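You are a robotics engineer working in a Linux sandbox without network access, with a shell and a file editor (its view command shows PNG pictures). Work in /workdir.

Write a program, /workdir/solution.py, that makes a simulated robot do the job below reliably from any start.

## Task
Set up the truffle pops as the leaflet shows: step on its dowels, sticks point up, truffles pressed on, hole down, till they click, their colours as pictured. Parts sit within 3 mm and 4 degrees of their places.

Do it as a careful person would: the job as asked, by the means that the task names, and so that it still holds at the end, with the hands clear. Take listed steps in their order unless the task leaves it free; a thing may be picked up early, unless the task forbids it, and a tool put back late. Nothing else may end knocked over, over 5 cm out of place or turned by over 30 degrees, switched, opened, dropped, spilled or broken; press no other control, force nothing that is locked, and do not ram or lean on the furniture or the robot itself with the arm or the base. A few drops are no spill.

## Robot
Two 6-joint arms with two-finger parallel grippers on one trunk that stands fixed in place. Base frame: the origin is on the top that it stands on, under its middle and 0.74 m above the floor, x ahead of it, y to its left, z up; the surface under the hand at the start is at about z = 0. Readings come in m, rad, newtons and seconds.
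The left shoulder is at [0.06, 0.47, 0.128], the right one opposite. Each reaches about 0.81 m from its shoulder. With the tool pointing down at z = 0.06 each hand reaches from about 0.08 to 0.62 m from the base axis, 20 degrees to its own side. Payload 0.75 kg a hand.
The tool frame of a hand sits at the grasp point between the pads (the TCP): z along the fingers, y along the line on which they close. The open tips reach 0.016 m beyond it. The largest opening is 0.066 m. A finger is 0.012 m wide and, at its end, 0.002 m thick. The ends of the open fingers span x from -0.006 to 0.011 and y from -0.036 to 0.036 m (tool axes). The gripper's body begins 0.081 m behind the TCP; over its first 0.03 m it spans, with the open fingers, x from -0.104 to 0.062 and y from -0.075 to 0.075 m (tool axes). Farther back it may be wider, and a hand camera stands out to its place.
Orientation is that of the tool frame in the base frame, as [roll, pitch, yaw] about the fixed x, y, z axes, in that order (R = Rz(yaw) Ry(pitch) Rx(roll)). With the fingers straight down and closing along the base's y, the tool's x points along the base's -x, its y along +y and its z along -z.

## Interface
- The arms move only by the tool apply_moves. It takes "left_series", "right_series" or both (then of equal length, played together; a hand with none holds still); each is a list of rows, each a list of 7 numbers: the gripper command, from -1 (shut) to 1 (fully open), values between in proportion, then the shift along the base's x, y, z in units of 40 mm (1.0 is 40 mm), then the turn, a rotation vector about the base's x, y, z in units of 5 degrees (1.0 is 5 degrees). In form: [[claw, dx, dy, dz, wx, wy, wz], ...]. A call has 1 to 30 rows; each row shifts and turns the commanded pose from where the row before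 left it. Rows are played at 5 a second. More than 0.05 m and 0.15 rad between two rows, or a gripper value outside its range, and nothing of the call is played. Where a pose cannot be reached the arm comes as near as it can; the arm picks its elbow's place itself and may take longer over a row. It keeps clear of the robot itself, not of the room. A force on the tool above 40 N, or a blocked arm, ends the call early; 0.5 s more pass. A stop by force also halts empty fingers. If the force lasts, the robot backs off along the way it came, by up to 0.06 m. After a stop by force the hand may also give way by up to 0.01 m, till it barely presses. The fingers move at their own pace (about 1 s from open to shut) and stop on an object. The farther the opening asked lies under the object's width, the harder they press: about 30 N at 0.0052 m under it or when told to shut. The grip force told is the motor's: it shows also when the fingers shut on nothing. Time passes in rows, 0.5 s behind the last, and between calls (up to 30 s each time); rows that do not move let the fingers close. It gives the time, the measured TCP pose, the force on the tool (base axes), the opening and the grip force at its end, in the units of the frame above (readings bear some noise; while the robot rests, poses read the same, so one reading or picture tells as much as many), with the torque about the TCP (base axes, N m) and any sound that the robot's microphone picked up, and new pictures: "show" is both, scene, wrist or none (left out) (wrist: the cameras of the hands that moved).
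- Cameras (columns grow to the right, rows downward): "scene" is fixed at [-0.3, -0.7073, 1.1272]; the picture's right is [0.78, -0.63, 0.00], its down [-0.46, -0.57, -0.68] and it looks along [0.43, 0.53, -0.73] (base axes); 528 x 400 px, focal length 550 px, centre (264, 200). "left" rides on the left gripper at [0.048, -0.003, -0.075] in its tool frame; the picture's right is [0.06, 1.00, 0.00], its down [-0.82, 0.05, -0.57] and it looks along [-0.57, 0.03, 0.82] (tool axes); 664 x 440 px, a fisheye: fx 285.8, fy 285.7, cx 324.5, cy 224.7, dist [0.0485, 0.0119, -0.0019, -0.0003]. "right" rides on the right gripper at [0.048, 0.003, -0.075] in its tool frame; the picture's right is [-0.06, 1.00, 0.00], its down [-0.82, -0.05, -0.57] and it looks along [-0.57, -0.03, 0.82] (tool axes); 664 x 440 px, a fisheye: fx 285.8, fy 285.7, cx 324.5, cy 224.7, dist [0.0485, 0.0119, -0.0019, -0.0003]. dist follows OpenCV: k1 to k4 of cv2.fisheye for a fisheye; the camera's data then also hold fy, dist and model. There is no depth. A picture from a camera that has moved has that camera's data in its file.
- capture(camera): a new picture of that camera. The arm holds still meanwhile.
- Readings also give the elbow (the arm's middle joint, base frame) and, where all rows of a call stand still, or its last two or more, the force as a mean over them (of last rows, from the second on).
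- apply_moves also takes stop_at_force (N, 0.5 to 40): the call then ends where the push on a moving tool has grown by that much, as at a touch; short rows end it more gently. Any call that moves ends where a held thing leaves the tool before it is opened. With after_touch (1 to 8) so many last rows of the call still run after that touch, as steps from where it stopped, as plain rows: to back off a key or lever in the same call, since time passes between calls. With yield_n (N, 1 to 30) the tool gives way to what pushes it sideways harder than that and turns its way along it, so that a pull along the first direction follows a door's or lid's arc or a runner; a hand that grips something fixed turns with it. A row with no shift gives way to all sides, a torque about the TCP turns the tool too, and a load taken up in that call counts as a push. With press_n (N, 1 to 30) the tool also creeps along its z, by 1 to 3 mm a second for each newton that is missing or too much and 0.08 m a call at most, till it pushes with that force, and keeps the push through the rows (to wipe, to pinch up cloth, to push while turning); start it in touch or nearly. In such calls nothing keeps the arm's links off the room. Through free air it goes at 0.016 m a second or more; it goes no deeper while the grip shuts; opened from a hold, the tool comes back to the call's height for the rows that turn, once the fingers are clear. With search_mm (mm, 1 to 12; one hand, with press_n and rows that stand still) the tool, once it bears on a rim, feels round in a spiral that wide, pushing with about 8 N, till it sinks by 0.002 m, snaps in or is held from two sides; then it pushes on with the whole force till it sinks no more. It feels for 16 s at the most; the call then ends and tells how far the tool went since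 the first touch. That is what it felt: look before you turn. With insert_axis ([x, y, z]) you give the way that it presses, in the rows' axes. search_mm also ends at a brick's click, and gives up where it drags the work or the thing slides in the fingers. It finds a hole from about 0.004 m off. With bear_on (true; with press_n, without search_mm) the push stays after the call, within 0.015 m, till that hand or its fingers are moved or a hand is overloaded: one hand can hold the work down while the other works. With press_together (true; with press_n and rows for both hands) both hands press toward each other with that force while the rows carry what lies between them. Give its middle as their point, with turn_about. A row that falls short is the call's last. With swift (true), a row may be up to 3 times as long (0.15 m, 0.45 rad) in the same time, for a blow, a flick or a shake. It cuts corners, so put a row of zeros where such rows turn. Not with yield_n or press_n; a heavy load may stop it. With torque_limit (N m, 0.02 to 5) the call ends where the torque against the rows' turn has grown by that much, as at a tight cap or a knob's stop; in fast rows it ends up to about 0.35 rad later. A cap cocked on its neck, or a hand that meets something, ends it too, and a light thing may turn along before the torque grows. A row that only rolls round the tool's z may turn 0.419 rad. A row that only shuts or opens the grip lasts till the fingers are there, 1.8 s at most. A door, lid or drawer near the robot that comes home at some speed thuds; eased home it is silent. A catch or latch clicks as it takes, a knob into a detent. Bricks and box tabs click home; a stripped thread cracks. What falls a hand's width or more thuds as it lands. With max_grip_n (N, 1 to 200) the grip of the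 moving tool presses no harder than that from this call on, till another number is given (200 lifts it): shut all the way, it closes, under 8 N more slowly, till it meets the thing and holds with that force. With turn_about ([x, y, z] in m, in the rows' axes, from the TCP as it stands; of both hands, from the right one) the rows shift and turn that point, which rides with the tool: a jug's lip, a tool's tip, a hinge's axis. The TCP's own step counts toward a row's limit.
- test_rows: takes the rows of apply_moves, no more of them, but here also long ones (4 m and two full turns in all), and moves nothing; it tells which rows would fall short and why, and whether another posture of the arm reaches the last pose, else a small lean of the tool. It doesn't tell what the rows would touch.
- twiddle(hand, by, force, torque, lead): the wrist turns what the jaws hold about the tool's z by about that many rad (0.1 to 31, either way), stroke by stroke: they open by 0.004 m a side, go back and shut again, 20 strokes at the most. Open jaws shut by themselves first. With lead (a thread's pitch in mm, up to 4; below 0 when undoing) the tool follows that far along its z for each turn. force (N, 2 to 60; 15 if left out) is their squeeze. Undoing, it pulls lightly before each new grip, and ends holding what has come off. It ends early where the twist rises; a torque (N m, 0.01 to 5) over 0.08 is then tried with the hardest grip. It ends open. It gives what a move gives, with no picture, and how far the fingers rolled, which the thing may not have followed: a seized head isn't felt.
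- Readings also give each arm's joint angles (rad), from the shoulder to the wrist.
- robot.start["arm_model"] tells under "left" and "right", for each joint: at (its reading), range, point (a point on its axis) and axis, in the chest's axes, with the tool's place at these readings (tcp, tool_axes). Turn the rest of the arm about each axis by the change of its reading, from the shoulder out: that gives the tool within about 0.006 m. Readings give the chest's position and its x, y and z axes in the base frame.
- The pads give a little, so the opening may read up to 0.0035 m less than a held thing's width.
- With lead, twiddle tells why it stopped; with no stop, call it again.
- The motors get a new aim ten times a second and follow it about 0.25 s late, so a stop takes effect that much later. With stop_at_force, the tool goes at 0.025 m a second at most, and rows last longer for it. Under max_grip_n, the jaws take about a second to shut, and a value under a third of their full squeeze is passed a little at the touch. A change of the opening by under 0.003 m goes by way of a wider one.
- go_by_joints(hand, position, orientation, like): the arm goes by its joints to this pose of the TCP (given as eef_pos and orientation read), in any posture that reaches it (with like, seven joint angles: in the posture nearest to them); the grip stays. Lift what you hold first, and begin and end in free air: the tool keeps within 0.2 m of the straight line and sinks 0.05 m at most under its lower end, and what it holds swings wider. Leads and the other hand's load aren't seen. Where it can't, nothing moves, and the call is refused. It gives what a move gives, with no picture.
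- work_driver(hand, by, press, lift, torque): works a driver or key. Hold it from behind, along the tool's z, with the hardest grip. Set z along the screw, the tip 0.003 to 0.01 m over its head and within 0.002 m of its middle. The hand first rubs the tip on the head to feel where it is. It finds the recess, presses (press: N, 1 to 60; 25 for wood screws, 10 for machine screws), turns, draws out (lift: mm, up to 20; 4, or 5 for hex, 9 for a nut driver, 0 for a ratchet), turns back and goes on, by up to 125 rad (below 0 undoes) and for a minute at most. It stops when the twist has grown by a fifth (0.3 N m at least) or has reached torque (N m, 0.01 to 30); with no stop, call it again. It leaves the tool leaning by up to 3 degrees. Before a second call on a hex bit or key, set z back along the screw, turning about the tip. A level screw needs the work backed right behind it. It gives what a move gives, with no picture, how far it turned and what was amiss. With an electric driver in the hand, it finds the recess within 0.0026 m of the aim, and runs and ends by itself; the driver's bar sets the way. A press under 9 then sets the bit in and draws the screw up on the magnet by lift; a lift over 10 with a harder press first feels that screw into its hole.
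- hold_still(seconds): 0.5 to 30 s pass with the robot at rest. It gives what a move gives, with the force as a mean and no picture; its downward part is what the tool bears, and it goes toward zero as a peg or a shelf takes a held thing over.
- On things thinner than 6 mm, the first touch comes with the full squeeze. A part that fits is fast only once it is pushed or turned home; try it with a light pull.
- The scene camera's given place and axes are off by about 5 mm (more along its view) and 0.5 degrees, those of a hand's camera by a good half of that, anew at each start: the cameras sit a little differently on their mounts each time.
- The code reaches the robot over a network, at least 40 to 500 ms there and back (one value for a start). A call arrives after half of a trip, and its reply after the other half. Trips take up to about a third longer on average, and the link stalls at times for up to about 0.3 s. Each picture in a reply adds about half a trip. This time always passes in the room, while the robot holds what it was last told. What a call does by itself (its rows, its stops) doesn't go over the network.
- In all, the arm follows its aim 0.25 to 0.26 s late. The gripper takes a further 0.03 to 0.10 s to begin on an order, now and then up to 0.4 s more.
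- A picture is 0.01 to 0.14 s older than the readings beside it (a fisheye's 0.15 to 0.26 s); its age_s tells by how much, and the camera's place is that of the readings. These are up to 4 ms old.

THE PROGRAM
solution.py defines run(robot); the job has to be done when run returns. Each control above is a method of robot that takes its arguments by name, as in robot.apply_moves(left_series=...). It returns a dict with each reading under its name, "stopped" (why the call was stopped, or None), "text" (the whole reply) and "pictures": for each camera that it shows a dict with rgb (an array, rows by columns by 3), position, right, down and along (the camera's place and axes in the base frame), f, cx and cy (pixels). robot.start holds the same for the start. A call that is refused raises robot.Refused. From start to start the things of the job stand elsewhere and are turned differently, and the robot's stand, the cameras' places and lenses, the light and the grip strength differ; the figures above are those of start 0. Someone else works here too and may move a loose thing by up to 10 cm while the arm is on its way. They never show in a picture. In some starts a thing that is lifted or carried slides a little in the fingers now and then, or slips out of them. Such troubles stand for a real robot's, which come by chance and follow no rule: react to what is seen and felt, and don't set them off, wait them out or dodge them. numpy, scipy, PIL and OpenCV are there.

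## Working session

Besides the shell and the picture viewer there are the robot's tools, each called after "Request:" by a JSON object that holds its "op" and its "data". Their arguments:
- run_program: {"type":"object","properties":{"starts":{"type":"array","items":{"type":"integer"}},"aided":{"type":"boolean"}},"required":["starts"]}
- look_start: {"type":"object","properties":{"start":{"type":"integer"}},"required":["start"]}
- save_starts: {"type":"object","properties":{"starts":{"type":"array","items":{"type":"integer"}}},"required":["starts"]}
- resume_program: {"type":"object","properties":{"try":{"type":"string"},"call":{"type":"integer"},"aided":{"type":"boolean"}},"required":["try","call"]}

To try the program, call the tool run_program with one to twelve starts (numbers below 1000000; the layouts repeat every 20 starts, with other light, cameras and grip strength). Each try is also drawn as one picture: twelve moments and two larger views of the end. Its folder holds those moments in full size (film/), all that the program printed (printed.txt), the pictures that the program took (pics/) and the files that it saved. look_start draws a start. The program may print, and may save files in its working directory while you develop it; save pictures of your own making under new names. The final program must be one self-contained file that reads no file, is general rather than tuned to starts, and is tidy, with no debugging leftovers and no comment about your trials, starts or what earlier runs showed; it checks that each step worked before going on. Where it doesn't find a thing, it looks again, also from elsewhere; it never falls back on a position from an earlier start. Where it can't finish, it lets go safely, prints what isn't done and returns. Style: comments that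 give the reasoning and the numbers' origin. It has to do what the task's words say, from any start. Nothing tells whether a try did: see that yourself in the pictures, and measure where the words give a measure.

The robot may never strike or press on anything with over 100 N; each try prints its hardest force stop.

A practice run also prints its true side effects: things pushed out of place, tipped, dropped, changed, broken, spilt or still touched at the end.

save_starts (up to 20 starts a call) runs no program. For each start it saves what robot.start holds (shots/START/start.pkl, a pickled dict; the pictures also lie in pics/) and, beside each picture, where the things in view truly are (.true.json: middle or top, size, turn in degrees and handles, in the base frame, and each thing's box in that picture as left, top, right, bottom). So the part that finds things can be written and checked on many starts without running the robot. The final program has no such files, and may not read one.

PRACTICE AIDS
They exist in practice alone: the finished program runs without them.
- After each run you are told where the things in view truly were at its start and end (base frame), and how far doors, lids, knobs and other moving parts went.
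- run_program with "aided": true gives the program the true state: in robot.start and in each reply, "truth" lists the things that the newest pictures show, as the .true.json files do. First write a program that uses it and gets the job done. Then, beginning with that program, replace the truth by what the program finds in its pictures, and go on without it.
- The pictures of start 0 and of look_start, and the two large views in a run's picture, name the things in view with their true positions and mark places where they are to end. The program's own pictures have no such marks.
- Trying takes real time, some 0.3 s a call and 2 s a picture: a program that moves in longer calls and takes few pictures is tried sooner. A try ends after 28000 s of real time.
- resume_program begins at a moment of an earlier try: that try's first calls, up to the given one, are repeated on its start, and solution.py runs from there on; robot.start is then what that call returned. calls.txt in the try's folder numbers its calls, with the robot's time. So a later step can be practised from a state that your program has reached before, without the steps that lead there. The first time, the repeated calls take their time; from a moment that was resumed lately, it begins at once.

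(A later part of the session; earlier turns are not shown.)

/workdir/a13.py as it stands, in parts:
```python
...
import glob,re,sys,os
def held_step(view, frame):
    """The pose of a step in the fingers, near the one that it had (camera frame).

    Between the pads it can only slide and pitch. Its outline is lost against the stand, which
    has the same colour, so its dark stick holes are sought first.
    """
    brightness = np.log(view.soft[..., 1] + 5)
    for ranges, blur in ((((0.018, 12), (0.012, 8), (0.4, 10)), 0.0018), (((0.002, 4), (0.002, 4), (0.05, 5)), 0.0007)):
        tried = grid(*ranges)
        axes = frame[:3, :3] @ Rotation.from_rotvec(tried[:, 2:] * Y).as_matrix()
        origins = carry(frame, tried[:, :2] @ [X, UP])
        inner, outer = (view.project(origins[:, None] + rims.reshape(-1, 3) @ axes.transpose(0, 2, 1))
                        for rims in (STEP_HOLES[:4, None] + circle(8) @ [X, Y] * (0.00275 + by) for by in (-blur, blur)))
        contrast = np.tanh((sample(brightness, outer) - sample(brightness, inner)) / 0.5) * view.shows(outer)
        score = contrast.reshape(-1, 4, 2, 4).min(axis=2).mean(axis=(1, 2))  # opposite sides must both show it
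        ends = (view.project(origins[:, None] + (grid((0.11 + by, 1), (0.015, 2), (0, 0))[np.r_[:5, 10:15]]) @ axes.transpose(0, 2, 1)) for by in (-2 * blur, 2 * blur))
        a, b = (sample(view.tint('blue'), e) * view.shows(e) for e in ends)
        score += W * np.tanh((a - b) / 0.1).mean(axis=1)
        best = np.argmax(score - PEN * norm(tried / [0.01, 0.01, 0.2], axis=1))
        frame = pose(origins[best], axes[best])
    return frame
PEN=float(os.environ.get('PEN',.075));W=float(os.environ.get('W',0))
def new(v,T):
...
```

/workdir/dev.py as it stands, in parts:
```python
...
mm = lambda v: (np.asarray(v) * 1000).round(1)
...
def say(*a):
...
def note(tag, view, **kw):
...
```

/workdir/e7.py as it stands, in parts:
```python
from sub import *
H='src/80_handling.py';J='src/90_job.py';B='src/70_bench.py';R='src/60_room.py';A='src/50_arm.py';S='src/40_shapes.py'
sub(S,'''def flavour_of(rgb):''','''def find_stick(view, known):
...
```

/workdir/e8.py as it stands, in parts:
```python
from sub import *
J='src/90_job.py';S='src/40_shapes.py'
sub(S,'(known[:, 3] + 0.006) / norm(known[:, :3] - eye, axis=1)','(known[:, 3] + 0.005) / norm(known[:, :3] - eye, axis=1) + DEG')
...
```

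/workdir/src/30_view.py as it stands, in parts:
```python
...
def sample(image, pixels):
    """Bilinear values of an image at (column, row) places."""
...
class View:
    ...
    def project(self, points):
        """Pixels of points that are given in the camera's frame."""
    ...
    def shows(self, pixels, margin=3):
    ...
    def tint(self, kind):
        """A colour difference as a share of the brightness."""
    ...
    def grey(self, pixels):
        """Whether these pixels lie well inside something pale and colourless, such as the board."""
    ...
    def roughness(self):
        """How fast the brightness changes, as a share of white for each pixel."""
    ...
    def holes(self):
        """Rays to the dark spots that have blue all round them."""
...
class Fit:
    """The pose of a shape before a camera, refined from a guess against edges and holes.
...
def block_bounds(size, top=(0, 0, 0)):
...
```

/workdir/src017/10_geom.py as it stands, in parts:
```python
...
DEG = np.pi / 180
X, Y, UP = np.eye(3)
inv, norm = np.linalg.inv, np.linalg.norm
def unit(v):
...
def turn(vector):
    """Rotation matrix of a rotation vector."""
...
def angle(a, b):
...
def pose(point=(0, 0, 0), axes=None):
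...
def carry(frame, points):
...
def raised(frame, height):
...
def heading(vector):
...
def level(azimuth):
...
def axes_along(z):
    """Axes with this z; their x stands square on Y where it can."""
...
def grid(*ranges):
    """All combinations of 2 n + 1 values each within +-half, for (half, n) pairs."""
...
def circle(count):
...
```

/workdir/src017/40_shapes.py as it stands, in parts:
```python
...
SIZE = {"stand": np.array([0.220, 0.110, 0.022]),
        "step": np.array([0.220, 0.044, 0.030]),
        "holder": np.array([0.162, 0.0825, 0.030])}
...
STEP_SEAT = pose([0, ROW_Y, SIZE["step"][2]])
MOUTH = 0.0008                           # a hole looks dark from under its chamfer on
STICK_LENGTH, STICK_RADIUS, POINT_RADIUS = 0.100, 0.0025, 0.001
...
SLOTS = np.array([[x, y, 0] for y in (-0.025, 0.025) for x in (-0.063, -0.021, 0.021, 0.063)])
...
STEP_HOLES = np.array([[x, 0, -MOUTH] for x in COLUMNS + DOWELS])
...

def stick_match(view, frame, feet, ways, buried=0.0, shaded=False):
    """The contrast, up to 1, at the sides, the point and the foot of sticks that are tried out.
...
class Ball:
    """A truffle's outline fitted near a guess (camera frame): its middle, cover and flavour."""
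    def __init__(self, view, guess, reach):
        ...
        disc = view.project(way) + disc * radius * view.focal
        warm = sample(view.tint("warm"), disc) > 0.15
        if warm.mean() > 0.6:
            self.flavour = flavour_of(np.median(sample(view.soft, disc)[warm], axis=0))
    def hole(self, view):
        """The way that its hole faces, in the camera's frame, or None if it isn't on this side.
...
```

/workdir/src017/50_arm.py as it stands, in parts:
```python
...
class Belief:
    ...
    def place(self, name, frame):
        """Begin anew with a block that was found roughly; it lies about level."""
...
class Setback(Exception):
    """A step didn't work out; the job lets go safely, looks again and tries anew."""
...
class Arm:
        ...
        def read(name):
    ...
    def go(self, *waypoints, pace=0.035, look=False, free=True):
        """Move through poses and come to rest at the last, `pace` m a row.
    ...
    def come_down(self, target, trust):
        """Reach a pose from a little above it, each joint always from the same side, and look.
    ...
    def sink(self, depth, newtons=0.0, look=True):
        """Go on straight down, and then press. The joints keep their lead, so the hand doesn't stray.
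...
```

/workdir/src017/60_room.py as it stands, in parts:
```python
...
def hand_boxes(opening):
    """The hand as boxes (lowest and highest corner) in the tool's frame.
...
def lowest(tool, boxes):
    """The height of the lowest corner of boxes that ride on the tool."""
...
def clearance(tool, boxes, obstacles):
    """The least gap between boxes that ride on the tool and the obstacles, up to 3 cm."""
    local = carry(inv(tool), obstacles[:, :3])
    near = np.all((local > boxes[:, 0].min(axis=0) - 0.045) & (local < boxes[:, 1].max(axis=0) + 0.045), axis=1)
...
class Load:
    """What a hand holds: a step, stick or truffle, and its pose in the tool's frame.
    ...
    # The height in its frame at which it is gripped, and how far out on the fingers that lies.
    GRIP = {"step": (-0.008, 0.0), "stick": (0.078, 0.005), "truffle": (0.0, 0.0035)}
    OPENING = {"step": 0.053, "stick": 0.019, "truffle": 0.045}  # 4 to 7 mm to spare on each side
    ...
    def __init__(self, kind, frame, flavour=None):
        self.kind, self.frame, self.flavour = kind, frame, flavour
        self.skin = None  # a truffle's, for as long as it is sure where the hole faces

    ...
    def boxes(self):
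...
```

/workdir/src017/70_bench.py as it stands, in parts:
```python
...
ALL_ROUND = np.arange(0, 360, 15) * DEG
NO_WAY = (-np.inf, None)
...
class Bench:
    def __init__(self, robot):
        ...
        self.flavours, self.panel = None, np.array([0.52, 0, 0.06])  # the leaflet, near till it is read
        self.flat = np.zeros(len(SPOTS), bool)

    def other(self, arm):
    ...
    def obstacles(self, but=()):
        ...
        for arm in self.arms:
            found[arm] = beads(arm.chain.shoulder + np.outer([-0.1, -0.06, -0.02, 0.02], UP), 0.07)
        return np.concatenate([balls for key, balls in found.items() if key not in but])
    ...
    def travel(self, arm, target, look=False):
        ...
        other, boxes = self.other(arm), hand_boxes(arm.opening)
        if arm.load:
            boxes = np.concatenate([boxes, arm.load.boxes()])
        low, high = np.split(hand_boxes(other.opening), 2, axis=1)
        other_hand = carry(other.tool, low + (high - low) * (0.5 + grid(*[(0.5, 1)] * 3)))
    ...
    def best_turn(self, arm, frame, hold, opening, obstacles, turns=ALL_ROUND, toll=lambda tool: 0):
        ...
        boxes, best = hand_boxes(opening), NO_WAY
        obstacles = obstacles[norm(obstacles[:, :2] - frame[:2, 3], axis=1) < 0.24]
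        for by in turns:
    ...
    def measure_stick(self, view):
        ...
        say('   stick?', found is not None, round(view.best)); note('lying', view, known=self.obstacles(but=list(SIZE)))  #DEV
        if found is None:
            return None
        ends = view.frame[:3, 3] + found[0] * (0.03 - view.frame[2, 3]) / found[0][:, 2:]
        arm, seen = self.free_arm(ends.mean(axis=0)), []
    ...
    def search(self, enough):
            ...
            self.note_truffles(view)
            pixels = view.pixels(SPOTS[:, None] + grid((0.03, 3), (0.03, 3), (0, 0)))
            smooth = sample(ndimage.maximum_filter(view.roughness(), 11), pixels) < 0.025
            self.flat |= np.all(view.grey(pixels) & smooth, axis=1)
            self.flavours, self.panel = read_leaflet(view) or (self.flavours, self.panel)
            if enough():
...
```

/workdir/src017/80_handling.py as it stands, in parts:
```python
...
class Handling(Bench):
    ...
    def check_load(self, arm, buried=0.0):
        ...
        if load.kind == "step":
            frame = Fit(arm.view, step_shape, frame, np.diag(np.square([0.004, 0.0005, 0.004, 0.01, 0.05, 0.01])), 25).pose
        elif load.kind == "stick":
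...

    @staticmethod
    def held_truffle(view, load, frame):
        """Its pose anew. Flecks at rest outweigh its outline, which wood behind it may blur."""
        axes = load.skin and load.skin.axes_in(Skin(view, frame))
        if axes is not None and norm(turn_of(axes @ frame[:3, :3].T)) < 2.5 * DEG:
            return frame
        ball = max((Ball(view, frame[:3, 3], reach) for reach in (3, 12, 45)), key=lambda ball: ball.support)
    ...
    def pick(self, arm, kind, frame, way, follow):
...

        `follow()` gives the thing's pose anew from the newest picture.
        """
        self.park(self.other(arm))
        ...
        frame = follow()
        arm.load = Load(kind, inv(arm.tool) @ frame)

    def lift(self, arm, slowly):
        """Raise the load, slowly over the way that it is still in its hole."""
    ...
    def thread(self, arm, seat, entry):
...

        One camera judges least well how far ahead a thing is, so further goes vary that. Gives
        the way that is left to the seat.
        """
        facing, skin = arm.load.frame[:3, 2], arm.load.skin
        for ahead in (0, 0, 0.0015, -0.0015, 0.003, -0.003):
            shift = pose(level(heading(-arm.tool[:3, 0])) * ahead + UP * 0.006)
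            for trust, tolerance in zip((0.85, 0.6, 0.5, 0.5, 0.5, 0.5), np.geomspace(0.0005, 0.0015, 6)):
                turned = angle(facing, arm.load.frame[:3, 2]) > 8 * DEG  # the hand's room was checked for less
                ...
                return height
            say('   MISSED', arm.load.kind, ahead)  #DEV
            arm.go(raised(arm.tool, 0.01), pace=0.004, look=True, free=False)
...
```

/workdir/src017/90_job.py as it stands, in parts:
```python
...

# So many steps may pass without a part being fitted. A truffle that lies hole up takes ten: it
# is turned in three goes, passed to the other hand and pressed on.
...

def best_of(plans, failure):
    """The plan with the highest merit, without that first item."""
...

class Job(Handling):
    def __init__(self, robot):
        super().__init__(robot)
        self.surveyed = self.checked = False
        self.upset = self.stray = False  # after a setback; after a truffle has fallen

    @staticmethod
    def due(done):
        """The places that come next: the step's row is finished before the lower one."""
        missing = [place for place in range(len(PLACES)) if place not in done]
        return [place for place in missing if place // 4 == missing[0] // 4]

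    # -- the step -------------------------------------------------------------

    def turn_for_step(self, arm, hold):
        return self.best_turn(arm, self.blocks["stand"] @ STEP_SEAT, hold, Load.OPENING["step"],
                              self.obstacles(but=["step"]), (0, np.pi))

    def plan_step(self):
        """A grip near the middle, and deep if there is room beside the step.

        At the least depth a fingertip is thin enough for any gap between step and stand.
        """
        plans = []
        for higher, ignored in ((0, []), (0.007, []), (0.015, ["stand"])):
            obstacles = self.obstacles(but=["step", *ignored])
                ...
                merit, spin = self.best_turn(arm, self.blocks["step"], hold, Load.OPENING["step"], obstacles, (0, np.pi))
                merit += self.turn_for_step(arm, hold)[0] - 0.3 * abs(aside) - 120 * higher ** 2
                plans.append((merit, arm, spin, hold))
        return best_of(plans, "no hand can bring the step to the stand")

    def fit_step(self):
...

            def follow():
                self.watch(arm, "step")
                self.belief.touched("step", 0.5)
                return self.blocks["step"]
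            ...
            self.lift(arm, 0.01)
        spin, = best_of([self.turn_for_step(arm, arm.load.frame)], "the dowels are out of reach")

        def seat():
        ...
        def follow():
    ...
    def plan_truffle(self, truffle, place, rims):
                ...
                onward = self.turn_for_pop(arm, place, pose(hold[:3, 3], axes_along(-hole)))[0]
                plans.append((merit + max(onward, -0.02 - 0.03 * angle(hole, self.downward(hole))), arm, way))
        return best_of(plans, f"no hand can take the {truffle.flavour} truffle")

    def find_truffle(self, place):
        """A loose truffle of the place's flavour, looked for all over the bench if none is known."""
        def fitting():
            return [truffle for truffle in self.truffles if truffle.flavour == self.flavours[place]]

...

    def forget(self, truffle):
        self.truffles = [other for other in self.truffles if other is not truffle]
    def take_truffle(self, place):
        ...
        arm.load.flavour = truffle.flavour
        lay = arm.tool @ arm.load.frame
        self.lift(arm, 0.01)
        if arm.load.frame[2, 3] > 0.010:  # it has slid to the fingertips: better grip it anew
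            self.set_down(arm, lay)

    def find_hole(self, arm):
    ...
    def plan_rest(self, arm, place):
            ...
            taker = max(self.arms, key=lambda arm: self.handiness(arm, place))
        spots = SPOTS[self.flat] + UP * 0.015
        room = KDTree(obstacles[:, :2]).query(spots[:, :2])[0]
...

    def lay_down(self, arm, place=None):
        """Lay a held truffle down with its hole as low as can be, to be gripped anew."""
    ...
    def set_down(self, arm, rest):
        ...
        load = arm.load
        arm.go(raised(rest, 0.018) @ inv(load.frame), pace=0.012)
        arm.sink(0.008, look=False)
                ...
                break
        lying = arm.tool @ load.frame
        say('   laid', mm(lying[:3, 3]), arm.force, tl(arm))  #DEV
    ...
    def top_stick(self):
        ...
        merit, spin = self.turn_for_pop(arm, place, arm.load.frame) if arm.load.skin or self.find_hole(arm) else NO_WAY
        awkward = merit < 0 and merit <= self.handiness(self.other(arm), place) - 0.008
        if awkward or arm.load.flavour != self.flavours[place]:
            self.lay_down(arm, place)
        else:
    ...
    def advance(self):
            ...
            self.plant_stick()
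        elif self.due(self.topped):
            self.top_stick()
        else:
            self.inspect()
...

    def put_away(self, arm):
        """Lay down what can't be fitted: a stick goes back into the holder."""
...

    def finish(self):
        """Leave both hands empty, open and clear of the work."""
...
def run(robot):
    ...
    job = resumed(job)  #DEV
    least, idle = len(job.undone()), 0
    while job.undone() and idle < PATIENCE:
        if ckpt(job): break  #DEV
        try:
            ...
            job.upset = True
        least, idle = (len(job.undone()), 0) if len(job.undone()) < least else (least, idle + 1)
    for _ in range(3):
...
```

```bash
cd /workdir && grep -E "TRUFFLE|LAY|SETBACK|POP|merit|hole off" runs/017_start25/log.txt | tail -62 | head -40 | cut -c1-150; ls runs/017_start25/ck | sort -n | tail -30 | tr '\n' ' '; cat a3.py
```

```text
[221 607]    hole off [ 0.3  0.7 -0.1] tilt 58
[230 633]    POP 2 None
[232 640]    merit 28.7
[232 640] TRUFFLE right raspberry -> 1 lean 5
[242 668]    hole off [-0.9  0.3  0.1] tilt 65
[255 705]    POP 1 TRUE d[-5.6  2.3  0.9] z0.151 yaw127.0 tilt3
[257 712]    merit 24.8
[257 712] TRUFFLE right almond -> 0 lean 12
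[267 744]    hole off [  12.  -149.4   -1. ] tilt 65
[279 780]    POP 0 TRUE d[-6.1 -1.3  0. ] z0.151 yaw165.0 tilt2
[281 786]    merit 22.0
[281 786] TRUFFLE right raspberry -> 7 lean 5
[291 814]    hole off [-1.2 -3.1  0.1] tilt 68
[306 856]    POP 7 TRUE d[-4.6  1.7  0.8] z0.119 yaw175.0 tilt2
[308 864]    merit -4.8
[308 864] TRUFFLE right almond -> 6 lean 5
[320 895]    hole off [-1.2 -1.   0.1] tilt 66
[320 895] LAY [ 210. -220.   29.] tilt 0
[335 930]    merit -4.6
[335 930] TRUFFLE right almond -> 6 lean 5
[347 962]    hole off [-0.6 -1.5  0.1] tilt 66
[347 962] LAY [ 210. -220.   29.] tilt 0
[360 994]    merit -4.6
[360 994] TRUFFLE right almond -> 6 lean 5
[370 1021]    hole off [-1.1 -0.5  0.1] tilt 65
[370 1021] LAY [ 210. -220.   29.] tilt 0
[383 1053]    merit -4.6
[383 1053] TRUFFLE right almond -> 6 lean 5
[393 1080]    hole off [ 0.2 -0.3 -0. ] tilt 65
[393 1080] LAY [ 210. -220.   29.] tilt 0
[406 1112]    merit -4.6
[406 1112] TRUFFLE right almond -> 6 lean 5
[416 1140]    hole off [-0.3 -1.2  0. ] tilt 66
[416 1140] LAY [ 210. -220.   29.] tilt 0
[429 1171]    merit -4.6
[429 1171] TRUFFLE right almond -> 6 lean 5
[439 1199]    hole off [ 1.7 -1.4 -0.1] tilt 66
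[439 1199] LAY [ 210. -220.   29.] tilt 0
[452 1232]    merit -4.6
[452 1232] TRUFFLE right almond -> 6 lean 5
230.pkl 239.pkl 255.pkl 264.pkl 279.pkl 288.pkl 306.pkl 317.pkl 333.pkl 344.pkl 358.pkl 367.pkl 381.pkl 390.pkl 404.pkl 413.pkl 427.pkl 436.pkl 450.pkl 460.pkl 474.pkl 483.pkl 497.pkl 506.pkl 520.pkl 529.pkl 543.pkl 552.pkl 566.pkl 575.pkl from nv import *
import glob
from mont import mont
ims=[]
for run in sorted(glob.glob('runs/017_*')):
    ck=sorted(int(f.split('/')[-1][:-4]) for f in glob.glob(run+'/ck/*'))
    for c in ck:
        j=load(f'{run[5:]}/ck/{c}.pkl')
        if len(j.filled['stand'])==8:break
    im=np.full((300,400,3),255,np.uint8);P=lambda p:(int(200-p[1]*400),int(290-p[0]*450))
    ob=j.obstacles()
    for o in ob: cv2.circle(im,P(o),max(1,int(o[3]*400)),(120,120,120),-1)
    room=KDTree(ob[:,:2]).query(SPOTS[:,:2])[0];n=0
    for s,f,r in zip(SPOTS,j.flat,room):
        both=r>.045 and abs(s[1])<.2 and all(max(j.best_turn(a,pose(s+UP*.015),Load.hold('truffle',l),.045,ob,ALL_ROUND[::2])[0] for l in (12,30))>0 for a in j.arms)
        n+=f and both
        cv2.circle(im,P(s),3 if f else 2,(0,0,255) if f and both else (0,160,0) if f else (255,0,0) if both else (220,220,220),-1)
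    cv2.putText(im,f'{run[-2:]} {n}',(4,34),0,.5,(0,0,0));ims.append(im)
mont(ims,4,'v/m.png',.85)
```

```bash
cd /workdir && grep -h -E "pair|FALLEN" runs/01[67]_*/log.txt | cut -c1-190
```

```text
[55 144]    pair [261.5 269.2  18.1] [277.8 178.5  16.7] 92.2 [ 0.08  -0.054] TRUE d[ 7.4 -6.8 -0.4] z0.017 yaw-170.0 tilt90
[56 146]    pair [275.4 180.4  21.2] [261.1 269.7  18.6] 90.5 [ 0.08  -0.244] TRUE d[ 8.8 -8.  -2.9] z0.017 yaw-170.0 tilt90
[56 146]    pair [278.1 173.2  15. ] [261.5 269.1  18. ] 97.4 [-0.054 -0.244] TRUE d[ 7.2 -4.1  0.5] z0.017 yaw-170.0 tilt90
[56 146] FALLEN left [259.5 248.7  29.8] [ 0.031  0.407 -0.913] [ 1.  0. -0.] 15
[222 558]    pair [249.4 222.1  15. ] [201.6 309.1  15.1] 99.2 [-0.267 -0.339] TRUE d[ 8.5 -1.6  2. ] z0.017 yaw-152.0 tilt90
[222 558] FALLEN left [210.6 286.9  28. ] [ 0.187  0.208 -0.96 ] [0.982 0.    0.191] 15
[78 207]    pair [280.1  35.   16.7] [375.7  11.   16.2] 98.6 [0.203 0.413] TRUE d[ 2.1 -3.   0.5] z0.017 yaw-104.0 tilt90
[78 207] FALLEN left [353.3  16.6  29.6] [-0.186  0.    -0.983] [-0.982  0.     0.191] 15
[81 207]    pair [329.4 188.6  16.3] [377.7 102.2  16. ] 99.0 [0.214 0.116] TRUE d[-2.6 -1.4  0.8] z0.017 yaw-150.0 tilt90
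[81 207] FALLEN left [368.8 118.3  29.3] [ 0.194  0.    -0.981] [-0.982  0.    -0.191] 15
[150 368]    pair [204.2 275.4  19.1] [292.7 270.5  51.2] 94.3 [0.317 0.438] TRUE d[-0.5  1.1 -2.2] z0.033 yaw108.0 tilt70
[150 368] FALLEN left [267.9 271.9  56.3] [-0.155  0.    -0.988] [-0.982  0.    -0.191] 15
[65 177]    pair [248.9 545.    2.8] [349.  539.    1.8] 100.2 [0.384 0.004] TRUE d[1.1 1.  0.7] z0.003 yaw87.0 tilt90
[65 177] FALLEN left [326.9 540.4  15.5] [ 0.009  0.    -1.   ] [-1.  0.  0.] 15
[134 340]    pair [276.9 163.9  45.6] [197.9 106.4  44.4] 97.8 [ 0.283 -1.272] TRUE d[-1.4  0.9 -1. ] z0.044 yaw-52.0 tilt91
[135 342]    pair [271.1 162.9  50.1] [197.1 107.1  45.8] 92.8 [ 0.283 -0.306] TRUE d[ 1.9  1.  -3.9] z0.044 yaw-52.0 tilt91
[135 342]    pair [275.6 162.6  40.4] [197.9 106.4  42.9] 96.0 [-1.272 -0.306] TRUE d[-0.8  1.5  2.3] z0.044 yaw-52.0 tilt91
[135 342] FALLEN left [216.  126.2  54.6] [-0.026  0.407 -0.913] [-1.  0.  0.] 15
[98 322]    pair [159.7 -50.7 133.6] [139.5 -55.6 141.5] 22.3 [-1.149 -0.362] None
[191 584]    pair [288.3 124.9  17.4] [238.6  39.9  16.6] 98.4 [-0.635 -0.544] TRUE d[-2.4  1.6 -0. ] z0.017 yaw-30.0 tilt90
[191 584] FALLEN left [248.9  57.5  30.3] [ 0.008  0.    -1.   ] [-1.  0.  0.] 25
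[58 162]    pair [405.6  56.2  15.9] [367.1 123.2  41.8] 81.5 [-0.458  0.324] TRUE d[ -0.3  13.3 -11.8] z0.017 yaw-154.0 tilt90
[59 165]    pair [406.3  56.4  14.5] [352.2 113.   73.2] 97.8 [-0.458  0.315] None
[59 165]    pair [364.6 145.6  16.7] [405.4  56.2  17.5] 98.3 [0.324 0.315] TRUE d[ 1.   2.1 -0.1] z0.017 yaw-154.0 tilt90
[59 165] FALLEN left [399.5  75.9  30.5] [-0.007 -0.208 -0.978] [-1.  0.  0.] 15
[123 333]    pair [372.5 194.2  17. ] [303.3 263.3  16.5] 97.7 [-0.17 -0.14] TRUE d[-0.9  1.2 -0.7] z0.016 yaw-134.0 tilt90
[123 333] FALLEN left [313.5 249.3  29.6] [-0.191  0.208 -0.959] [ 0.982  0.    -0.191] 15
[79 194]    pair [300.6 186.9  18.6] [352.6 103.4  16.4] 98.4 [0.195 0.209] TRUE d[ 6.4 -5.1 -0.5] z0.017 yaw-149.0 tilt90
[79 194] FALLEN left [343.2 128.7  29.1] [ 0.197 -0.407 -0.892] [-0.982  0.    -0.191] 15
[98 241]    pair [301.9 187.5  18.3] [347.6 100.1  15.5] 98.6 [0.354 0.33 ] TRUE d[ 6.2 -5.8 -0.9] z0.016 yaw-153.0 tilt90
[98 241] FALLEN left [340.  126.3  28.4] [ 0.202 -0.407 -0.891] [-0.982  0.    -0.191] 15
[132 335]    pair [398.7 237.3  18.6] [442.  153.2  17.7] 94.6 [0.356 0.148] TRUE d[ 7.7 -6.2 -1.2] z0.017 yaw26.0 tilt90
[132 335] FALLEN left [430.3 175.8  31.5] [ 0.009  0.    -1.   ] [-1.  0.  0.] 15
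[190 487]    pair [314.5  75.   15.6] [270.3 -13.4  15.5] 98.8 [-0.283 -0.201] TRUE d[ 2.6 -3.8  1.5] z0.017 yaw-28.0 tilt90
[190 487] FALLEN left [283.7  13.3  29. ] [ 0.  0. -1.] [-1.  0.  0.] 15
[241 623]    pair [286.3  77.8  17.3] [282.  -19.7  16.6] 97.6 [-0.192 -0.432] TRUE d[ 2.8 -3.1  0.1] z0.017 yaw176.0 tilt90
[241 623] FALLEN left [283.3   8.8  30.3] [ 0.007  0.    -1.   ] [-1.  0.  0.] 15
[292 759]    pair [363.   59.   16.6] [314.6 -28.2  17.1] 99.7 [-0.286 -0.345] TRUE d[ 3.2 -4.4  0.2] z0.017 yaw150.0 tilt90
[292 759] FALLEN left [330.8   0.9  30.2] [-0.196  0.    -0.981] [-0.982  0.     0.191] 15
[178 502]    pair [387.5 243.4  13.9] [436.2 156.5  13.6] 99.6 [0.343 0.255] TRUE d[ 4.1 -5.   3.2] z0.017 yaw-151.0 tilt90
[178 502] FALLEN left [422.5 180.9  27. ] [ 0.194  0.    -0.981] [-0.982  0.    -0.191] 15
[159 394]    pair [221.2 240.1  15.7] [303.8 228.6  57.3] 93.2 [-0.032  0.403] TRUE d[ 1.5 -0.4  0.5] z0.037 yaw-89.0 tilt65
[160 396]    pair [221.8 241.1  17.7] [299.4 226.8  50.2] 85.3 [-0.032  0.32 ] TRUE d[3.4 0.1 3.1] z0.037 yaw-89.0 tilt65
[160 396]    pair [219.8 240.3  13.3] [301.4 230.2  69.9] 99.8 [0.403 0.32 ] TRUE d[ 3.4 -1.2 -4.6] z0.037 yaw-89.0 tilt65
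[164 412]    pair [296.  231.5  53.3] [221.7 240.4  16.9] 83.1 [ 0.028 -0.236] TRUE d[ 5.1 -1.9  1.9] z0.037 yaw-89.0 tilt65
[165 414]    pair [223.1 241.6  19.1] [295.2 247.7  83.7] 97.0 [0.028 0.249] TRUE d[  4.9 -10.7 -14.4] z0.037 yaw-89.0 tilt65
[165 414] FALLEN left [267.5 245.4  76.7] [-0.511  0.    -0.86 ] [-0.982  0.    -0.191] 15
[182 460]    pair [300.7 231.7  62.9] [221.9 239.6  16.3] 91.9 [-0.501  0.38 ] TRUE d[ 2.7 -1.7 -2.6] z0.037 yaw-89.0 tilt65
[183 462]    pair [294.8 228.   48.7] [223.  240.9  18.9] 78.9 [-0.501  0.244] TRUE d[ 5.1 -0.5  3.2] z0.037 yaw-89.0 tilt65
[183 462]    pair [220.3 240.   13. ] [294.7 233.3  81.6] 101.4 [0.38  0.244] TRUE d[  6.5  -2.6 -10.3] z0.037 yaw-89.0 tilt65
[183 462] FALLEN left [263.9 236.1  71.2] [-0.524  0.    -0.852] [-0.982  0.    -0.191] 15
[201 510]    pair [221.3 239.5  14.8] [302.1 230.8  62. ] 94.1 [-0.107  0.254] TRUE d[ 2.3 -1.1 -1.4] z0.037 yaw-89.0 tilt65
[202 513]    pair [295.2 227.9  49. ] [222.6 240.3  16.8] 80.5 [-0.107  0.073] TRUE d[ 5.1 -0.1  4.1] z0.037 yaw-89.0 tilt65
[202 513]    pair [219.7 239.8  12.2] [292.6 234.2  85.4] 103.5 [0.254 0.073] TRUE d[  7.8  -3.  -11.8] z0.037 yaw-89.0 tilt65
[202 513] FALLEN left [260.8 236.7  72.2] [-0.56   0.    -0.829] [-0.982  0.    -0.191] 15
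[219 559]    pair [222.  240.   17.2] [292.8 237.   70.9] 88.9 [-0.051  0.194] TRUE d[ 6.6 -4.5 -7. ] z0.037 yaw-89.0 tilt65
[220 562]    pair [223.  240.9  19.2] [287.3 234.7  56.5] 74.6 [-0.051  0.205] TRUE d[ 8.9 -3.8 -0.8] z0.037 yaw-89.0 tilt65
[220 562]    pair [220.8 240.2  14.7] [292.8 234.4  85.4] 101.1 [0.194 0.205] TRUE d[  7.2  -3.3 -13. ] z0.037 yaw-89.0 tilt65
[220 562] FALLEN left [262.6 236.8  74.2] [-0.55   0.    -0.835] [-0.982  0.    -0.191] 15
[237 608]    pair [222.  239.4  15.9] [299.3 232.5  64.9] 91.7 [-0.233  0.328] TRUE d[ 3.4 -1.9 -3.4] z0.037 yaw-89.0 tilt65
[238 611]    pair [293.1 229.   49.8] [223.4 240.7  18.7] 77.2 [-0.233  0.191] TRUE d[ 5.8 -0.8  2.8] z0.037 yaw-89.0 tilt65
[238 611]    pair [220.  239.8  12.4] [293.2 234.2  84.8] 103.1 [0.328 0.191] TRUE d[  7.4  -3.  -11.6] z0.037 yaw-89.0 tilt65
[238 611] FALLEN left [261.5 236.6  72.1] [-0.554  0.    -0.832] [-0.982  0.    -0.191] 15
[256 660]    pair [222.  240.   16.7] [303.1 229.5  57. ] 91.2 [-0.158  0.436] TRUE d[ 1.5 -0.7  0.1] z0.037 yaw-89.0 tilt65
[257 663]    pair [223.2 240.9  18.6] [300.  226.7  49.7] 84.1 [-0.158  0.343] TRUE d[2.4 0.2 2.8] z0.037 yaw-89.0 tilt65
[257 663]    pair [220.6 240.1  13.7] [301.9 230.1  67.1] 97.8 [0.436 0.343] TRUE d[ 2.7 -1.1 -3.4] z0.037 yaw-89.0 tilt65
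[261 678]    pair [296.5 231.8  53.8] [222.3 240.6  17.4] 83.1 [ 0.153 -0.183] TRUE d[ 4.6 -2.2  1.4] z0.037 yaw-89.0 tilt65
[262 681]    pair [223.3 241.3  18.6] [295.  246.8  81.7] 95.7 [0.153 0.391] TRUE d[  4.9 -10.  -13.1] z0.037 yaw-89.0 tilt65
[262 681] FALLEN left [268.2 244.7  75.7] [-0.504  0.    -0.864] [-0.982  0.    -0.191] 15
[279 726]    pair [222.2 240.1  17.2] [296.9 234.4  66.9] 89.9 [-0.079  0.565] TRUE d[ 4.5 -3.2 -5.1] z0.037 yaw-89.0 tilt65
[280 728]    pair [222.9 240.8  18.8] [291.4 230.5  51.4] 76.5 [-0.079  0.251] TRUE d[ 6.8 -1.7  1.9] z0.037 yaw-89.0 tilt65
[280 728]    pair [221.  240.4  15. ] [292.9 234.4  86.1] 101.2 [0.565 0.251] TRUE d[  7.1  -3.4 -13.6] z0.037 yaw-89.0 tilt65
[284 744]    pair [302.3 230.   57.6] [222.3 239.9  17.5] 90.1 [-0.402  0.102] TRUE d[ 1.7 -0.9 -0.5] z0.037 yaw-89.0 tilt65
[285 747]    pair [298.1 227.9  49.9] [224.3 241.8  21.2] 80.4 [-0.402  0.355] TRUE d[ 2.8 -0.9  1.5] z0.037 yaw-89.0 tilt65
[285 747]    pair [219.8 240.2  12.6] [301.7 230.2  66.7] 98.6 [0.102 0.355] TRUE d[ 3.3 -1.2 -2.7] z0.037 yaw-89.0 tilt65
[285 747] FALLEN left [272.  233.8  63. ] [-0.379  0.    -0.925] [-0.982  0.    -0.191] 15
[302 793]    pair [305.3 229.2  60.5] [223.3 237.   16. ] 93.6 [ 0.138 -0.169] TRUE d[ 0.7 -1.1 -1.3] z0.037 yaw-68.0 tilt66
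[303 796]    pair [223.6 237.2  16.4] [298.5 226.8  50.1] 82.8 [0.138 0.04 ] TRUE d[3.9 0.  3.7] z0.037 yaw-68.0 tilt66
[303 796]    pair [290.9 234.3  87.3] [222.5 237.2  15.4] 99.3 [-0.169  0.04 ] TRUE d[  8.3  -3.7 -14.3] z0.037 yaw-68.0 tilt66
[304 800]    pair [227.2 239.8  21.8] [292.9 243.6  64.5] 78.5 [0.138 0.234] TRUE d[ 4.9 -9.7 -6.1] z0.037 yaw-68.0 tilt66
[304 800]    pair [224.7 236.7  18.4] [297.5 233.2  59.9] 83.9 [-0.169  0.234] TRUE d[ 3.9 -3.  -2.2] z0.037 yaw-68.0 tilt66
[304 800]    pair [225.4 237.6  19.3] [290.5 229.6  48.8] 71.9 [0.04  0.234] TRUE d[ 7.1 -1.6  2.9] z0.037 yaw-68.0 tilt66
[307 812]    pair [223.5 237.1  17.1] [306.5 227.8  55.8] 92.1 [-0.145  0.16 ] TRUE d[-0.  -0.5  0.5] z0.037 yaw-68.0 tilt66
[308 814]    pair [224.7 238.7  20.3] [303.  226.3  50.8] 84.9 [-0.145  0.335] TRUE d[ 1.1 -0.5  1.5] z0.037 yaw-68.0 tilt66
[308 814]    pair [221.7 237.2  12.9] [304.6 228.8  63.8] 97.7 [0.16  0.335] TRUE d[ 1.8 -1.  -1.4] z0.037 yaw-68.0 tilt66
[308 814] FALLEN left [275.6 231.7  61.5] [-0.349  0.    -0.937] [-0.982  0.    -0.191] 15
[81 199]    pair [291.3 166.1  16.4] [210.8 132.7  54.2] 95.0 [-0.524 -0.184] TRUE d[ 5.9 -1.4  0.7] z0.036 yaw-74.0 tilt67
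[90 222]    pair [291.9 166.5  16.3] [210.4 132.8  55. ] 96.2 [-0.38  -0.217] TRUE d[ 5.8 -1.6  0.3] z0.036 yaw-74.0 tilt67
[99 246]    pair [289.4 165.8  17.1] [210.9 133.1  54.9] 93.0 [-0.312 -0.375] TRUE d[ 6.8 -1.4 -0. ] z0.036 yaw-74.0 tilt67
[108 269]    pair [291.3 166.6  16.1] [210.8 133.1  54.8] 95.4 [-0.287 -0.156] TRUE d[ 6.  -1.8  0.6] z0.036 yaw-74.0 tilt67
[117 292]    pair [291.5 166.7  15.9] [210.5 132.8  54.5] 96.0 [-0.609 -0.228] TRUE d[ 6.  -1.7  0.8] z0.036 yaw-74.0 tilt67
[127 317]    pair [291.3 166.7  18.1] [210.8 133.   56.5] 95.4 [-0.183 -0.647] TRUE d[ 6.  -1.8 -1.3] z0.036 yaw-74.0 tilt67
[127 317] FALLEN left [235.8 143.5  59.1] [-0.221  0.    -0.975] [-0.982  0.    -0.191] 15
[72 220]    pair [234.2 124.2  15.8] [136.2 136.9  15.6] 98.9 [-0.596 -0.27 ] TRUE d[-0.2 -2.6  1.3] z0.017 yaw-97.0 tilt90
[72 220] FALLEN left [163.2 133.4  28.9] [ 0.193  0.    -0.981] [-0.982  0.    -0.191] 15
[80 204]    pair [345.4  95.7  17.4] [249.   78.9  17.7] 97.8 [-0.131 -0.394] TRUE d[ 5.8  3.7 -0.6] z0.017 yaw100.0 tilt90
[80 204] FALLEN left [277.4  83.9  31.1] [-0.003  0.    -1.   ] [-1.  0.  0.] 15
[156 423]    pair [290.3 140.2  14.1] [253.9  53.9  44.6] 98.5 [-0.276 -1.163] TRUE d[ 0.9 -1.   0.7] z0.03 yaw23.0 tilt107
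[156 423] FALLEN left [267.3  85.6  47.3] [-0.122  0.    -0.992] [-0.982  0.    -0.191] 15
```

```bash
cd /workdir && cat > e.py <<'E'
from sub import *
S,R,B,H,J='src/40_shapes.py','src/60_room.py','src/70_bench.py','src/80_handling.py','src/90_job.py'
# 1 step
sub(S,'''def stick_match(''','''def held_step(view, frame):
    """The pose of a step in the fingers, near the one that it had (camera frame).

    Between the pads it can only slide and pitch. Its outline is lost against the stand, which has
    the same colour, so its dark stick holes are sought first, and only edges near that find count.
    """
    brightness = np.log(view.soft[..., 1] + 5)
    coarse, fine = ((0.018, 12), (0.012, 8), (0.4, 10)), ((0.002, 4), (0.002, 4), (0.05, 5))
    for ranges, blur in ((coarse, 0.0018), (fine, 0.0007)):
        tried = grid(*ranges)
        axes = frame[:3, :3] @ Rotation.from_rotvec(tried[:, 2:] * Y).as_matrix()
        origins = carry(frame, tried[:, :2] @ [X, UP])
        rims = (STEP_HOLES[:4, None] + circle(8) @ [X, Y] * (BORE_RADIUS + by) for by in (-blur, blur))
        inner, outer = (view.project(origins[:, None] + rim.reshape(-1, 3) @ axes.transpose(0, 2, 1)) for rim in rims)
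        contrast = np.tanh((sample(brightness, outer) - sample(brightness, inner)) / 0.5) * view.shows(outer)
        score = contrast.reshape(-1, 4, 2, 4).min(axis=2).mean(axis=(1, 2))  # opposite sides must both show it
        best = np.argmax(score - 0.075 * norm(tried / [0.01, 0.01, 0.2], axis=1))
        frame = pose(origins[best], axes[best])
    return Fit(view, step_shape, frame, np.diag(np.square([0.0015, 0.0001, 0.0015, 0.001, 0.02, 0.001])), 7).pose


def stick_match(''')
sub(S,'''MOUTH = 0.0008 ''','''BORE_RADIUS = 0.00275
MOUTH = 0.0008 ''')
sub(H,"frame = Fit(arm.view, step_shape, frame, np.diag(np.square([0.004, 0.0005, 0.004, 0.01, 0.05, 0.01])), 25).pose","frame = held_step(arm.view, frame)")
sub(H,'''        One camera judges least well how far ahead a thing is, so further goes vary that. Gives
        the way that is left to the seat.
''','''        The chamfers catch it from about 1 mm off. Further goes vary the aim, mostly ahead and
        back, which one camera judges least well. Gives the way that is left to the seat.
''')
sub(H,'''        for ahead in (0, 0, 0.0015, -0.0015, 0.003, -0.003):
            shift = pose(level(heading(-arm.tool[:3, 0])) * ahead + UP * 0.006)
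''','''        for ahead, aside in ((0, 0), (0, 0), (1.5, 0), (-1.5, 0), (0, 1.5), (0, -1.5), (3, 0), (-3, 0)):
            shift = pose(turn(UP * heading(-arm.tool[:3, 0])) @ [ahead, aside, 6] / 1000)
''')
sub(H,"say('   MISSED', arm.load.kind, ahead)","say('   MISSED', arm.load.kind, ahead, aside)")
sub(R,'GRIP = {"step": (-0.008, 0.0)','GRIP = {"step": (-0.006, 0.0)')
sub(J,'''self.obstacles(but=["step"]), (0, np.pi))

    def plan_step(self):
        """A grip near the middle, and deep if there is room beside the step.

        At the least depth a fingertip is thin enough for any gap between step and stand.
''','''self.obstacles(but=["step", "stand"]), (0, np.pi))

    def plan_step(self):
        """A grip near the middle, and deep if there is room beside the step.

        At the least depth a fingertip is thin enough for any gap between step and stand. From a
        hand that leans by more than 20 degrees, the camera hardly sees into the step's holes.
''')
sub(J,'((0, []), (0.007, []), (0.015, ["stand"]))','((0, []), (0.006, []), (0.013, ["stand"]))')
sub(J,'''                merit += self.turn_for_step(arm, hold)[0] - 0.3 * abs(aside) - 120 * higher ** 2
                plans.append((merit, arm, spin, hold))
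''','''                merit -= 0.3 * abs(aside) + 160 * higher ** 2 + 0.001 * max(lean - 20, 0)
                plans.append((merit + self.turn_for_step(arm, hold)[0], arm, spin, hold))
''')
sub(J,'''        spin, = best_of([self.turn_for_step(arm, arm.load.frame)], "the dowels are out of reach")
''','''        spin = self.turn_for_step(arm, arm.load.frame)[1]
        if spin is None or arm.load.tries == 2:
            self.put_back(arm)
            raise Setback("the step needs another grip")
        arm.load.tries += 1
''')
sub(R,'''        self.skin = None  #''','''        self.origin, self.tries = None, 0  # its pose when it was taken; how often it was offered up since
        self.skin = None  #''')
sub(H,'''        arm.load = Load(kind, inv(arm.tool) @ frame)
''','''        arm.load = Load(kind, inv(arm.tool) @ frame)
        arm.load.origin = frame
''')
span(J,'    def put_away(self, arm):','    def finish','''    def put_back(self, arm):
        """Put a step where it lay, or as near as there is room, and a stick into the holder."""
        load, obstacles = arm.load, self.obstacles()
        if load.kind == "stick":
            rests = [(0, self.socket("holder", slot)) for slot in set(range(len(SLOTS))) - self.filled["holder"]]
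        else:
            rests = []
            for shift in grid((0.06, 4), (0.06, 4), (0, 0)):
                gap = clearance(pose(shift) @ load.origin, block_bounds(SIZE["step"])[None], obstacles)
                rests.append((3 * min(gap, 0.005) - 0.3 * norm(shift), pose(shift) @ load.origin))
        plans = []
        for fitness, rest in rests:
            merit, spin = self.best_turn(arm, rest, load.frame, Load.OPENING[load.kind], obstacles,
                                         ALL_ROUND if load.kind == "stick" else [0])
            plans.append((merit + fitness, rest, spin))
        rest, spin = self.best_of(plans, f"there is nowhere to put the {load.kind}")
        tool = rest @ spin @ inv(load.frame)
        self.park(self.other(arm))
        self.travel(arm, raised(tool, 0.04), look=True)
        if load.kind == "stick":
            self.watch(arm, "holder")
        for trust in (0.85, 0.5):
            arm.come_down(raised(tool, 0.03), trust)
        arm.sink(0.032)
        if load.kind == "step":
            self.belief.place("step", rest)
        self.let_go(arm)

''')
sub(J,'''            if arm.load:
                self.put_away(arm)
''','''            if arm.load and arm.load.kind == "truffle":
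                self.lay_down(arm)
            elif arm.load:
                self.put_back(arm)
''')
# 5 jitter
span(J,'def best_of(plans, failure):','class Job','')
s=open(J).read().replace(' best_of(',' self.best_of(');open(J,'w').write(s)
sub(J,'''  # after a setback; after a truffle has fallen
''','''  # after a setback; after a truffle has fallen
        self.idle, self.dice = 0, np.random.default_rng(0)  # idle: steps since a part was last fitted

    def best_of(self, plans, failure):
        """The plan with the highest merit, without that first item.

        While the job makes no headway, chance has a growing say, so that a bad plan isn't repeated.
        """
        doubt = min(0.0005 * self.idle, 0.012)
        best = max(plans, key=lambda plan: plan[0] + doubt * self.dice.random(), default=NO_WAY)
        if best[0] == -np.inf:
            raise Setback(failure)
        say('   merit', mm(best[0]))  #DEV
        return best[1:]
''')
span(J,'# So many steps may pass','MEETING','''# So many steps may pass without a part being fitted. A truffle that lies hole up may take twenty:
# it is turned bit by bit, rolls back a little each time, and is then passed to the other hand.
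PATIENCE = 40
''')
sub(J,'''    least, idle = len(job.undone()), 0
    while job.undone() and idle < PATIENCE:
''','''    least = len(job.undone())
    while job.undone() and job.idle < PATIENCE:
''')
sub(J,"least, idle = (len(job.undone()), 0) if len(job.undone()) < least else (least, idle + 1)","least, job.idle = (len(job.undone()), 0) if len(job.undone()) < least else (least, job.idle + 1)")
# 2 passing
sub(J,'''    @staticmethod
    def downward(hole, share=1.0):
        """The tool direction nearest to a held truffle's hole that can face the board."""
        lean = share * np.clip(np.arctan2(hole[0], hole[2]), -36 * DEG, 46 * DEG)
        return unit(np.array([np.sin(lean), share * np.clip(hole[1], -0.2, 0.2), np.cos(lean)]))
''','''    def least_merit(self, arm, place):
        """Below this, a truffle is better passed to the other hand, which has it clearly easier."""
        return min(0, self.handiness(self.other(arm), place) - 0.008)

    @staticmethod
    def downward(hole, lean=None):
        """A tool direction that can face the board: at this lean, or the nearest to a held truffle's hole."""
        lean = np.clip(np.arctan2(hole[0], hole[2]), -36 * DEG, 46 * DEG) if lean is None else lean * DEG
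        return unit(np.array([np.sin(lean), np.clip(hole[1], -0.2, 0.2), np.cos(lean)]))
''')
sub(J,'''        plans = []
        for arm, lean, turns in''','''        plans, least = [], {arm: self.least_merit(arm, place) for arm in self.arms}
        for arm, lean, turns in''')
sub(J,'''                plans.append((merit + max(onward, -0.02 - 0.03 * angle(hole, self.downward(hole))), arm, way))
''','''                if onward <= least[arm]:  # to be laid down; with its hole at 20 degrees, it can be carried farthest
                    onward = -0.05 - 0.03 * angle(hole, self.downward(hole)) - 0.008 * angle(hole, self.downward(hole, 20))
                plans.append((merit + onward, arm, way))
''')
span(J,'        spots = SPOTS[self.flat] + UP * 0.015','    def lay_down','''        room = KDTree(obstacles[:, :2]).query(SPOTS[:, :2])[0]
        awkward = np.abs(norm(SPOTS - taker.chain.shoulder, axis=1) - 0.4) + 0.3 * np.abs(SPOTS[:, 1])
        comfort = 2 * self.flat + 0.3 * np.minimum(room, 0.08) - 0.05 * awkward
        opening, plans = Load.OPENING["truffle"], []
        for i in np.argsort(-comfort):
            rest = pose(SPOTS[i] + UP * 0.015)
            if len(plans) > 40 or room[i] < 0.04:
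                continue
            taking = self.best_turn(taker, rest, Load.hold("truffle", 20), opening, obstacles)[0]
            for lean in (None, -20, -5, 10, 25, 38) if taking > -np.inf else ():
                hold = pose(arm.load.frame[:3, 3], axes_along(-self.downward(hole, lean)))
                merit, spin = self.best_turn(arm, rest, hold, opening, obstacles)
                if spin is not None:
                    merit += taking + comfort[i] - 0.05 * angle(hole, -hold[:3, 2])
                    plans.append((merit, rest @ spin @ inv(hold) @ arm.load.frame))
        return self.best_of(plans, "there is no room to lay the truffle down")[0]

''')
sub(J,'''        awkward = merit < 0 and merit <= self.handiness(self.other(arm), place) - 0.008
        if awkward or arm.load.flavour != self.flavours[place]:
''','''        if merit + 0.003 <= self.least_merit(arm, place) or arm.load.flavour != self.flavours[place]:
''')
sub(B,"self.flat = np.zeros(len(SPOTS), bool)","self.flat = np.zeros(len(SPOTS))  # how far round each spot the bench was seen to be bare and smooth")
span(B,'            pixels = view.pixels(SPOTS[:, None]','            self.flavours, self.panel = read','''            rough = ndimage.maximum_filter(view.roughness(), 11)
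            for half in (0.012, 0.02, 0.03):
                pixels = view.pixels(SPOTS[:, None] + grid((half, 3), (half, 3), (0, 0)))
                smooth = np.all(view.grey(pixels) & (sample(rough, pixels) < 0.025), axis=1)
                self.flat = np.maximum(self.flat, half * smooth)
''')
sub(J,'''        elif self.due(self.topped):
            self.top_stick()
''','''        elif not self.swept:  # now that the step and the sticks hide less of the bench
            self.search(lambda: False)
            self.swept = True
        elif self.due(self.topped):
            self.top_stick()
''')
sub(J,"self.surveyed = self.checked = False","self.surveyed = self.swept = self.checked = False")
# 3 set_down
span(J,'        arm.go(raised(rest, 0.018) @ inv(load.frame), pace=0.012)','        lying = arm.tool','''        tool = rest @ inv(load.frame)
        tips_first = rest[2, 3] - 0.015 - lowest(tool, hand_boxes(arm.opening))  # if it sits deep in the fingers
        tool = raised(tool, max(tips_first, 0))
        arm.go(raised(tool, 0.018), pace=0.012)
        arm.sink(0.008, look=False)
        stalls = 0
        for _ in range(10):
            before = arm.reading[2, 3]
            arm.sink(0.004, look=False)
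            stalls = stalls + 1 if before - arm.reading[2, 3] < 0.0015 else 0
            if stalls > (arm.tool[2, 3] > tool[2, 3] + 0.008):  # friction may hold the arm back once on the way
                break
''')
sub(J,'''        lay = arm.tool @ arm.load.frame
        self.lift(arm, 0.01)
        if arm.load.frame[2, 3] > 0.010:  # it has slid to the fingertips: better grip it anew
            self.set_down(arm, lay)
''','''        arm.load.origin = arm.tool @ arm.load.frame
        self.lift(arm, 0.01)
        if arm.load.frame[2, 3] > 0.010:  # it has slid to the fingertips: better grip it anew
            self.set_down(arm, arm.load.origin)
''')
# 4 almond
sub(S,'''        warm = sample(view.tint("warm"), disc) > 0.15
''','''        warm = np.maximum(sample(view.tint("warm"), disc), sample(view.tint("wood"), disc)) > 0.12  # glare pales almond
''')
span(J,'''        def fitting():
            return [truffle for truffle in self.truffles if truffle.flavour''','    def forget','''        def fitting(misses=1):
            return [t for t in self.truffles if t.flavour == self.flavours[place] and t.misses <= misses]

        if not fitting():
            self.search(fitting)
        if not fitting(np.inf):
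            raise Setback(f"no {self.flavours[place]} truffle is to be seen")
        return min(fitting(np.inf), key=lambda truffle: (truffle.misses, -truffle.middle[1]))

''')
sub(J,'''        def follow():
            ball = Ball(arm.view, carry(inv(arm.view.frame), truffle.middle), 25)
            if ball.cover < 0.3 or''','''        def follow(cover=0.3):
            ball = Ball(arm.view, carry(inv(arm.view.frame), truffle.middle), 25)
            if ball.cover < cover or''')
sub(J,'''        follow()
        note('rims\'''','''        follow(cover=0.5)  # no finger hides it yet
        note('rims\'''')
# 6 shoulder
sub(B,"np.outer([-0.1, -0.06, -0.02, 0.02], UP), 0.07)","np.outer([-0.1, -0.06, -0.02, 0.02], UP), [0.07, 0.07, 0.1, 0.1])")
span(R,'    local = carry(inv(tool), obstacles[:, :3])','    outside','''    local, margin = carry(inv(tool), obstacles[:, :3]), obstacles[:, 3:] + 0.03
    near = np.all((local + margin > boxes[:, 0].min(axis=0)) & (local - margin < boxes[:, 1].max(axis=0)), axis=1)
''')
sub(B,"frame[:2, 3], axis=1) < 0.24]","frame[:2, 3], axis=1) < 0.24 + obstacles[:, 3]]")
# 7 taper
sub(B,'''            if found is None:
                continue
            order''','''            if found is None or abs(found[1]) > 0.9:  # thinner than a point: that end is hidden
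                continue
            order''')
E
python3 e.py && python3 build.py && grep -n "best_of" src/*.py | head -20
```

```text
src/90_job.py:21:    def best_of(self, plans, failure):
src/90_job.py:59:        return self.best_of(plans, "no hand can bring the step to the stand")
src/90_job.py:126:                return self.best_of(plans, "")
src/90_job.py:167:        arm, spin, hold, goal = self.best_of(plans, "no hand can take the fallen stick")
src/90_job.py:220:        spin, place = self.best_of([(*self.turn_for_stick(arm, ("stand", place), arm.load.frame), place) for place in places],
src/90_job.py:293:        return self.best_of(plans, f"no hand can take the {truffle.flavour} truffle")
src/90_job.py:396:        return self.best_of(plans, "there is no room to lay the truffle down")[0]
src/90_job.py:575:        rest, spin = self.best_of(plans, f"there is nowhere to put the {load.kind}")
```

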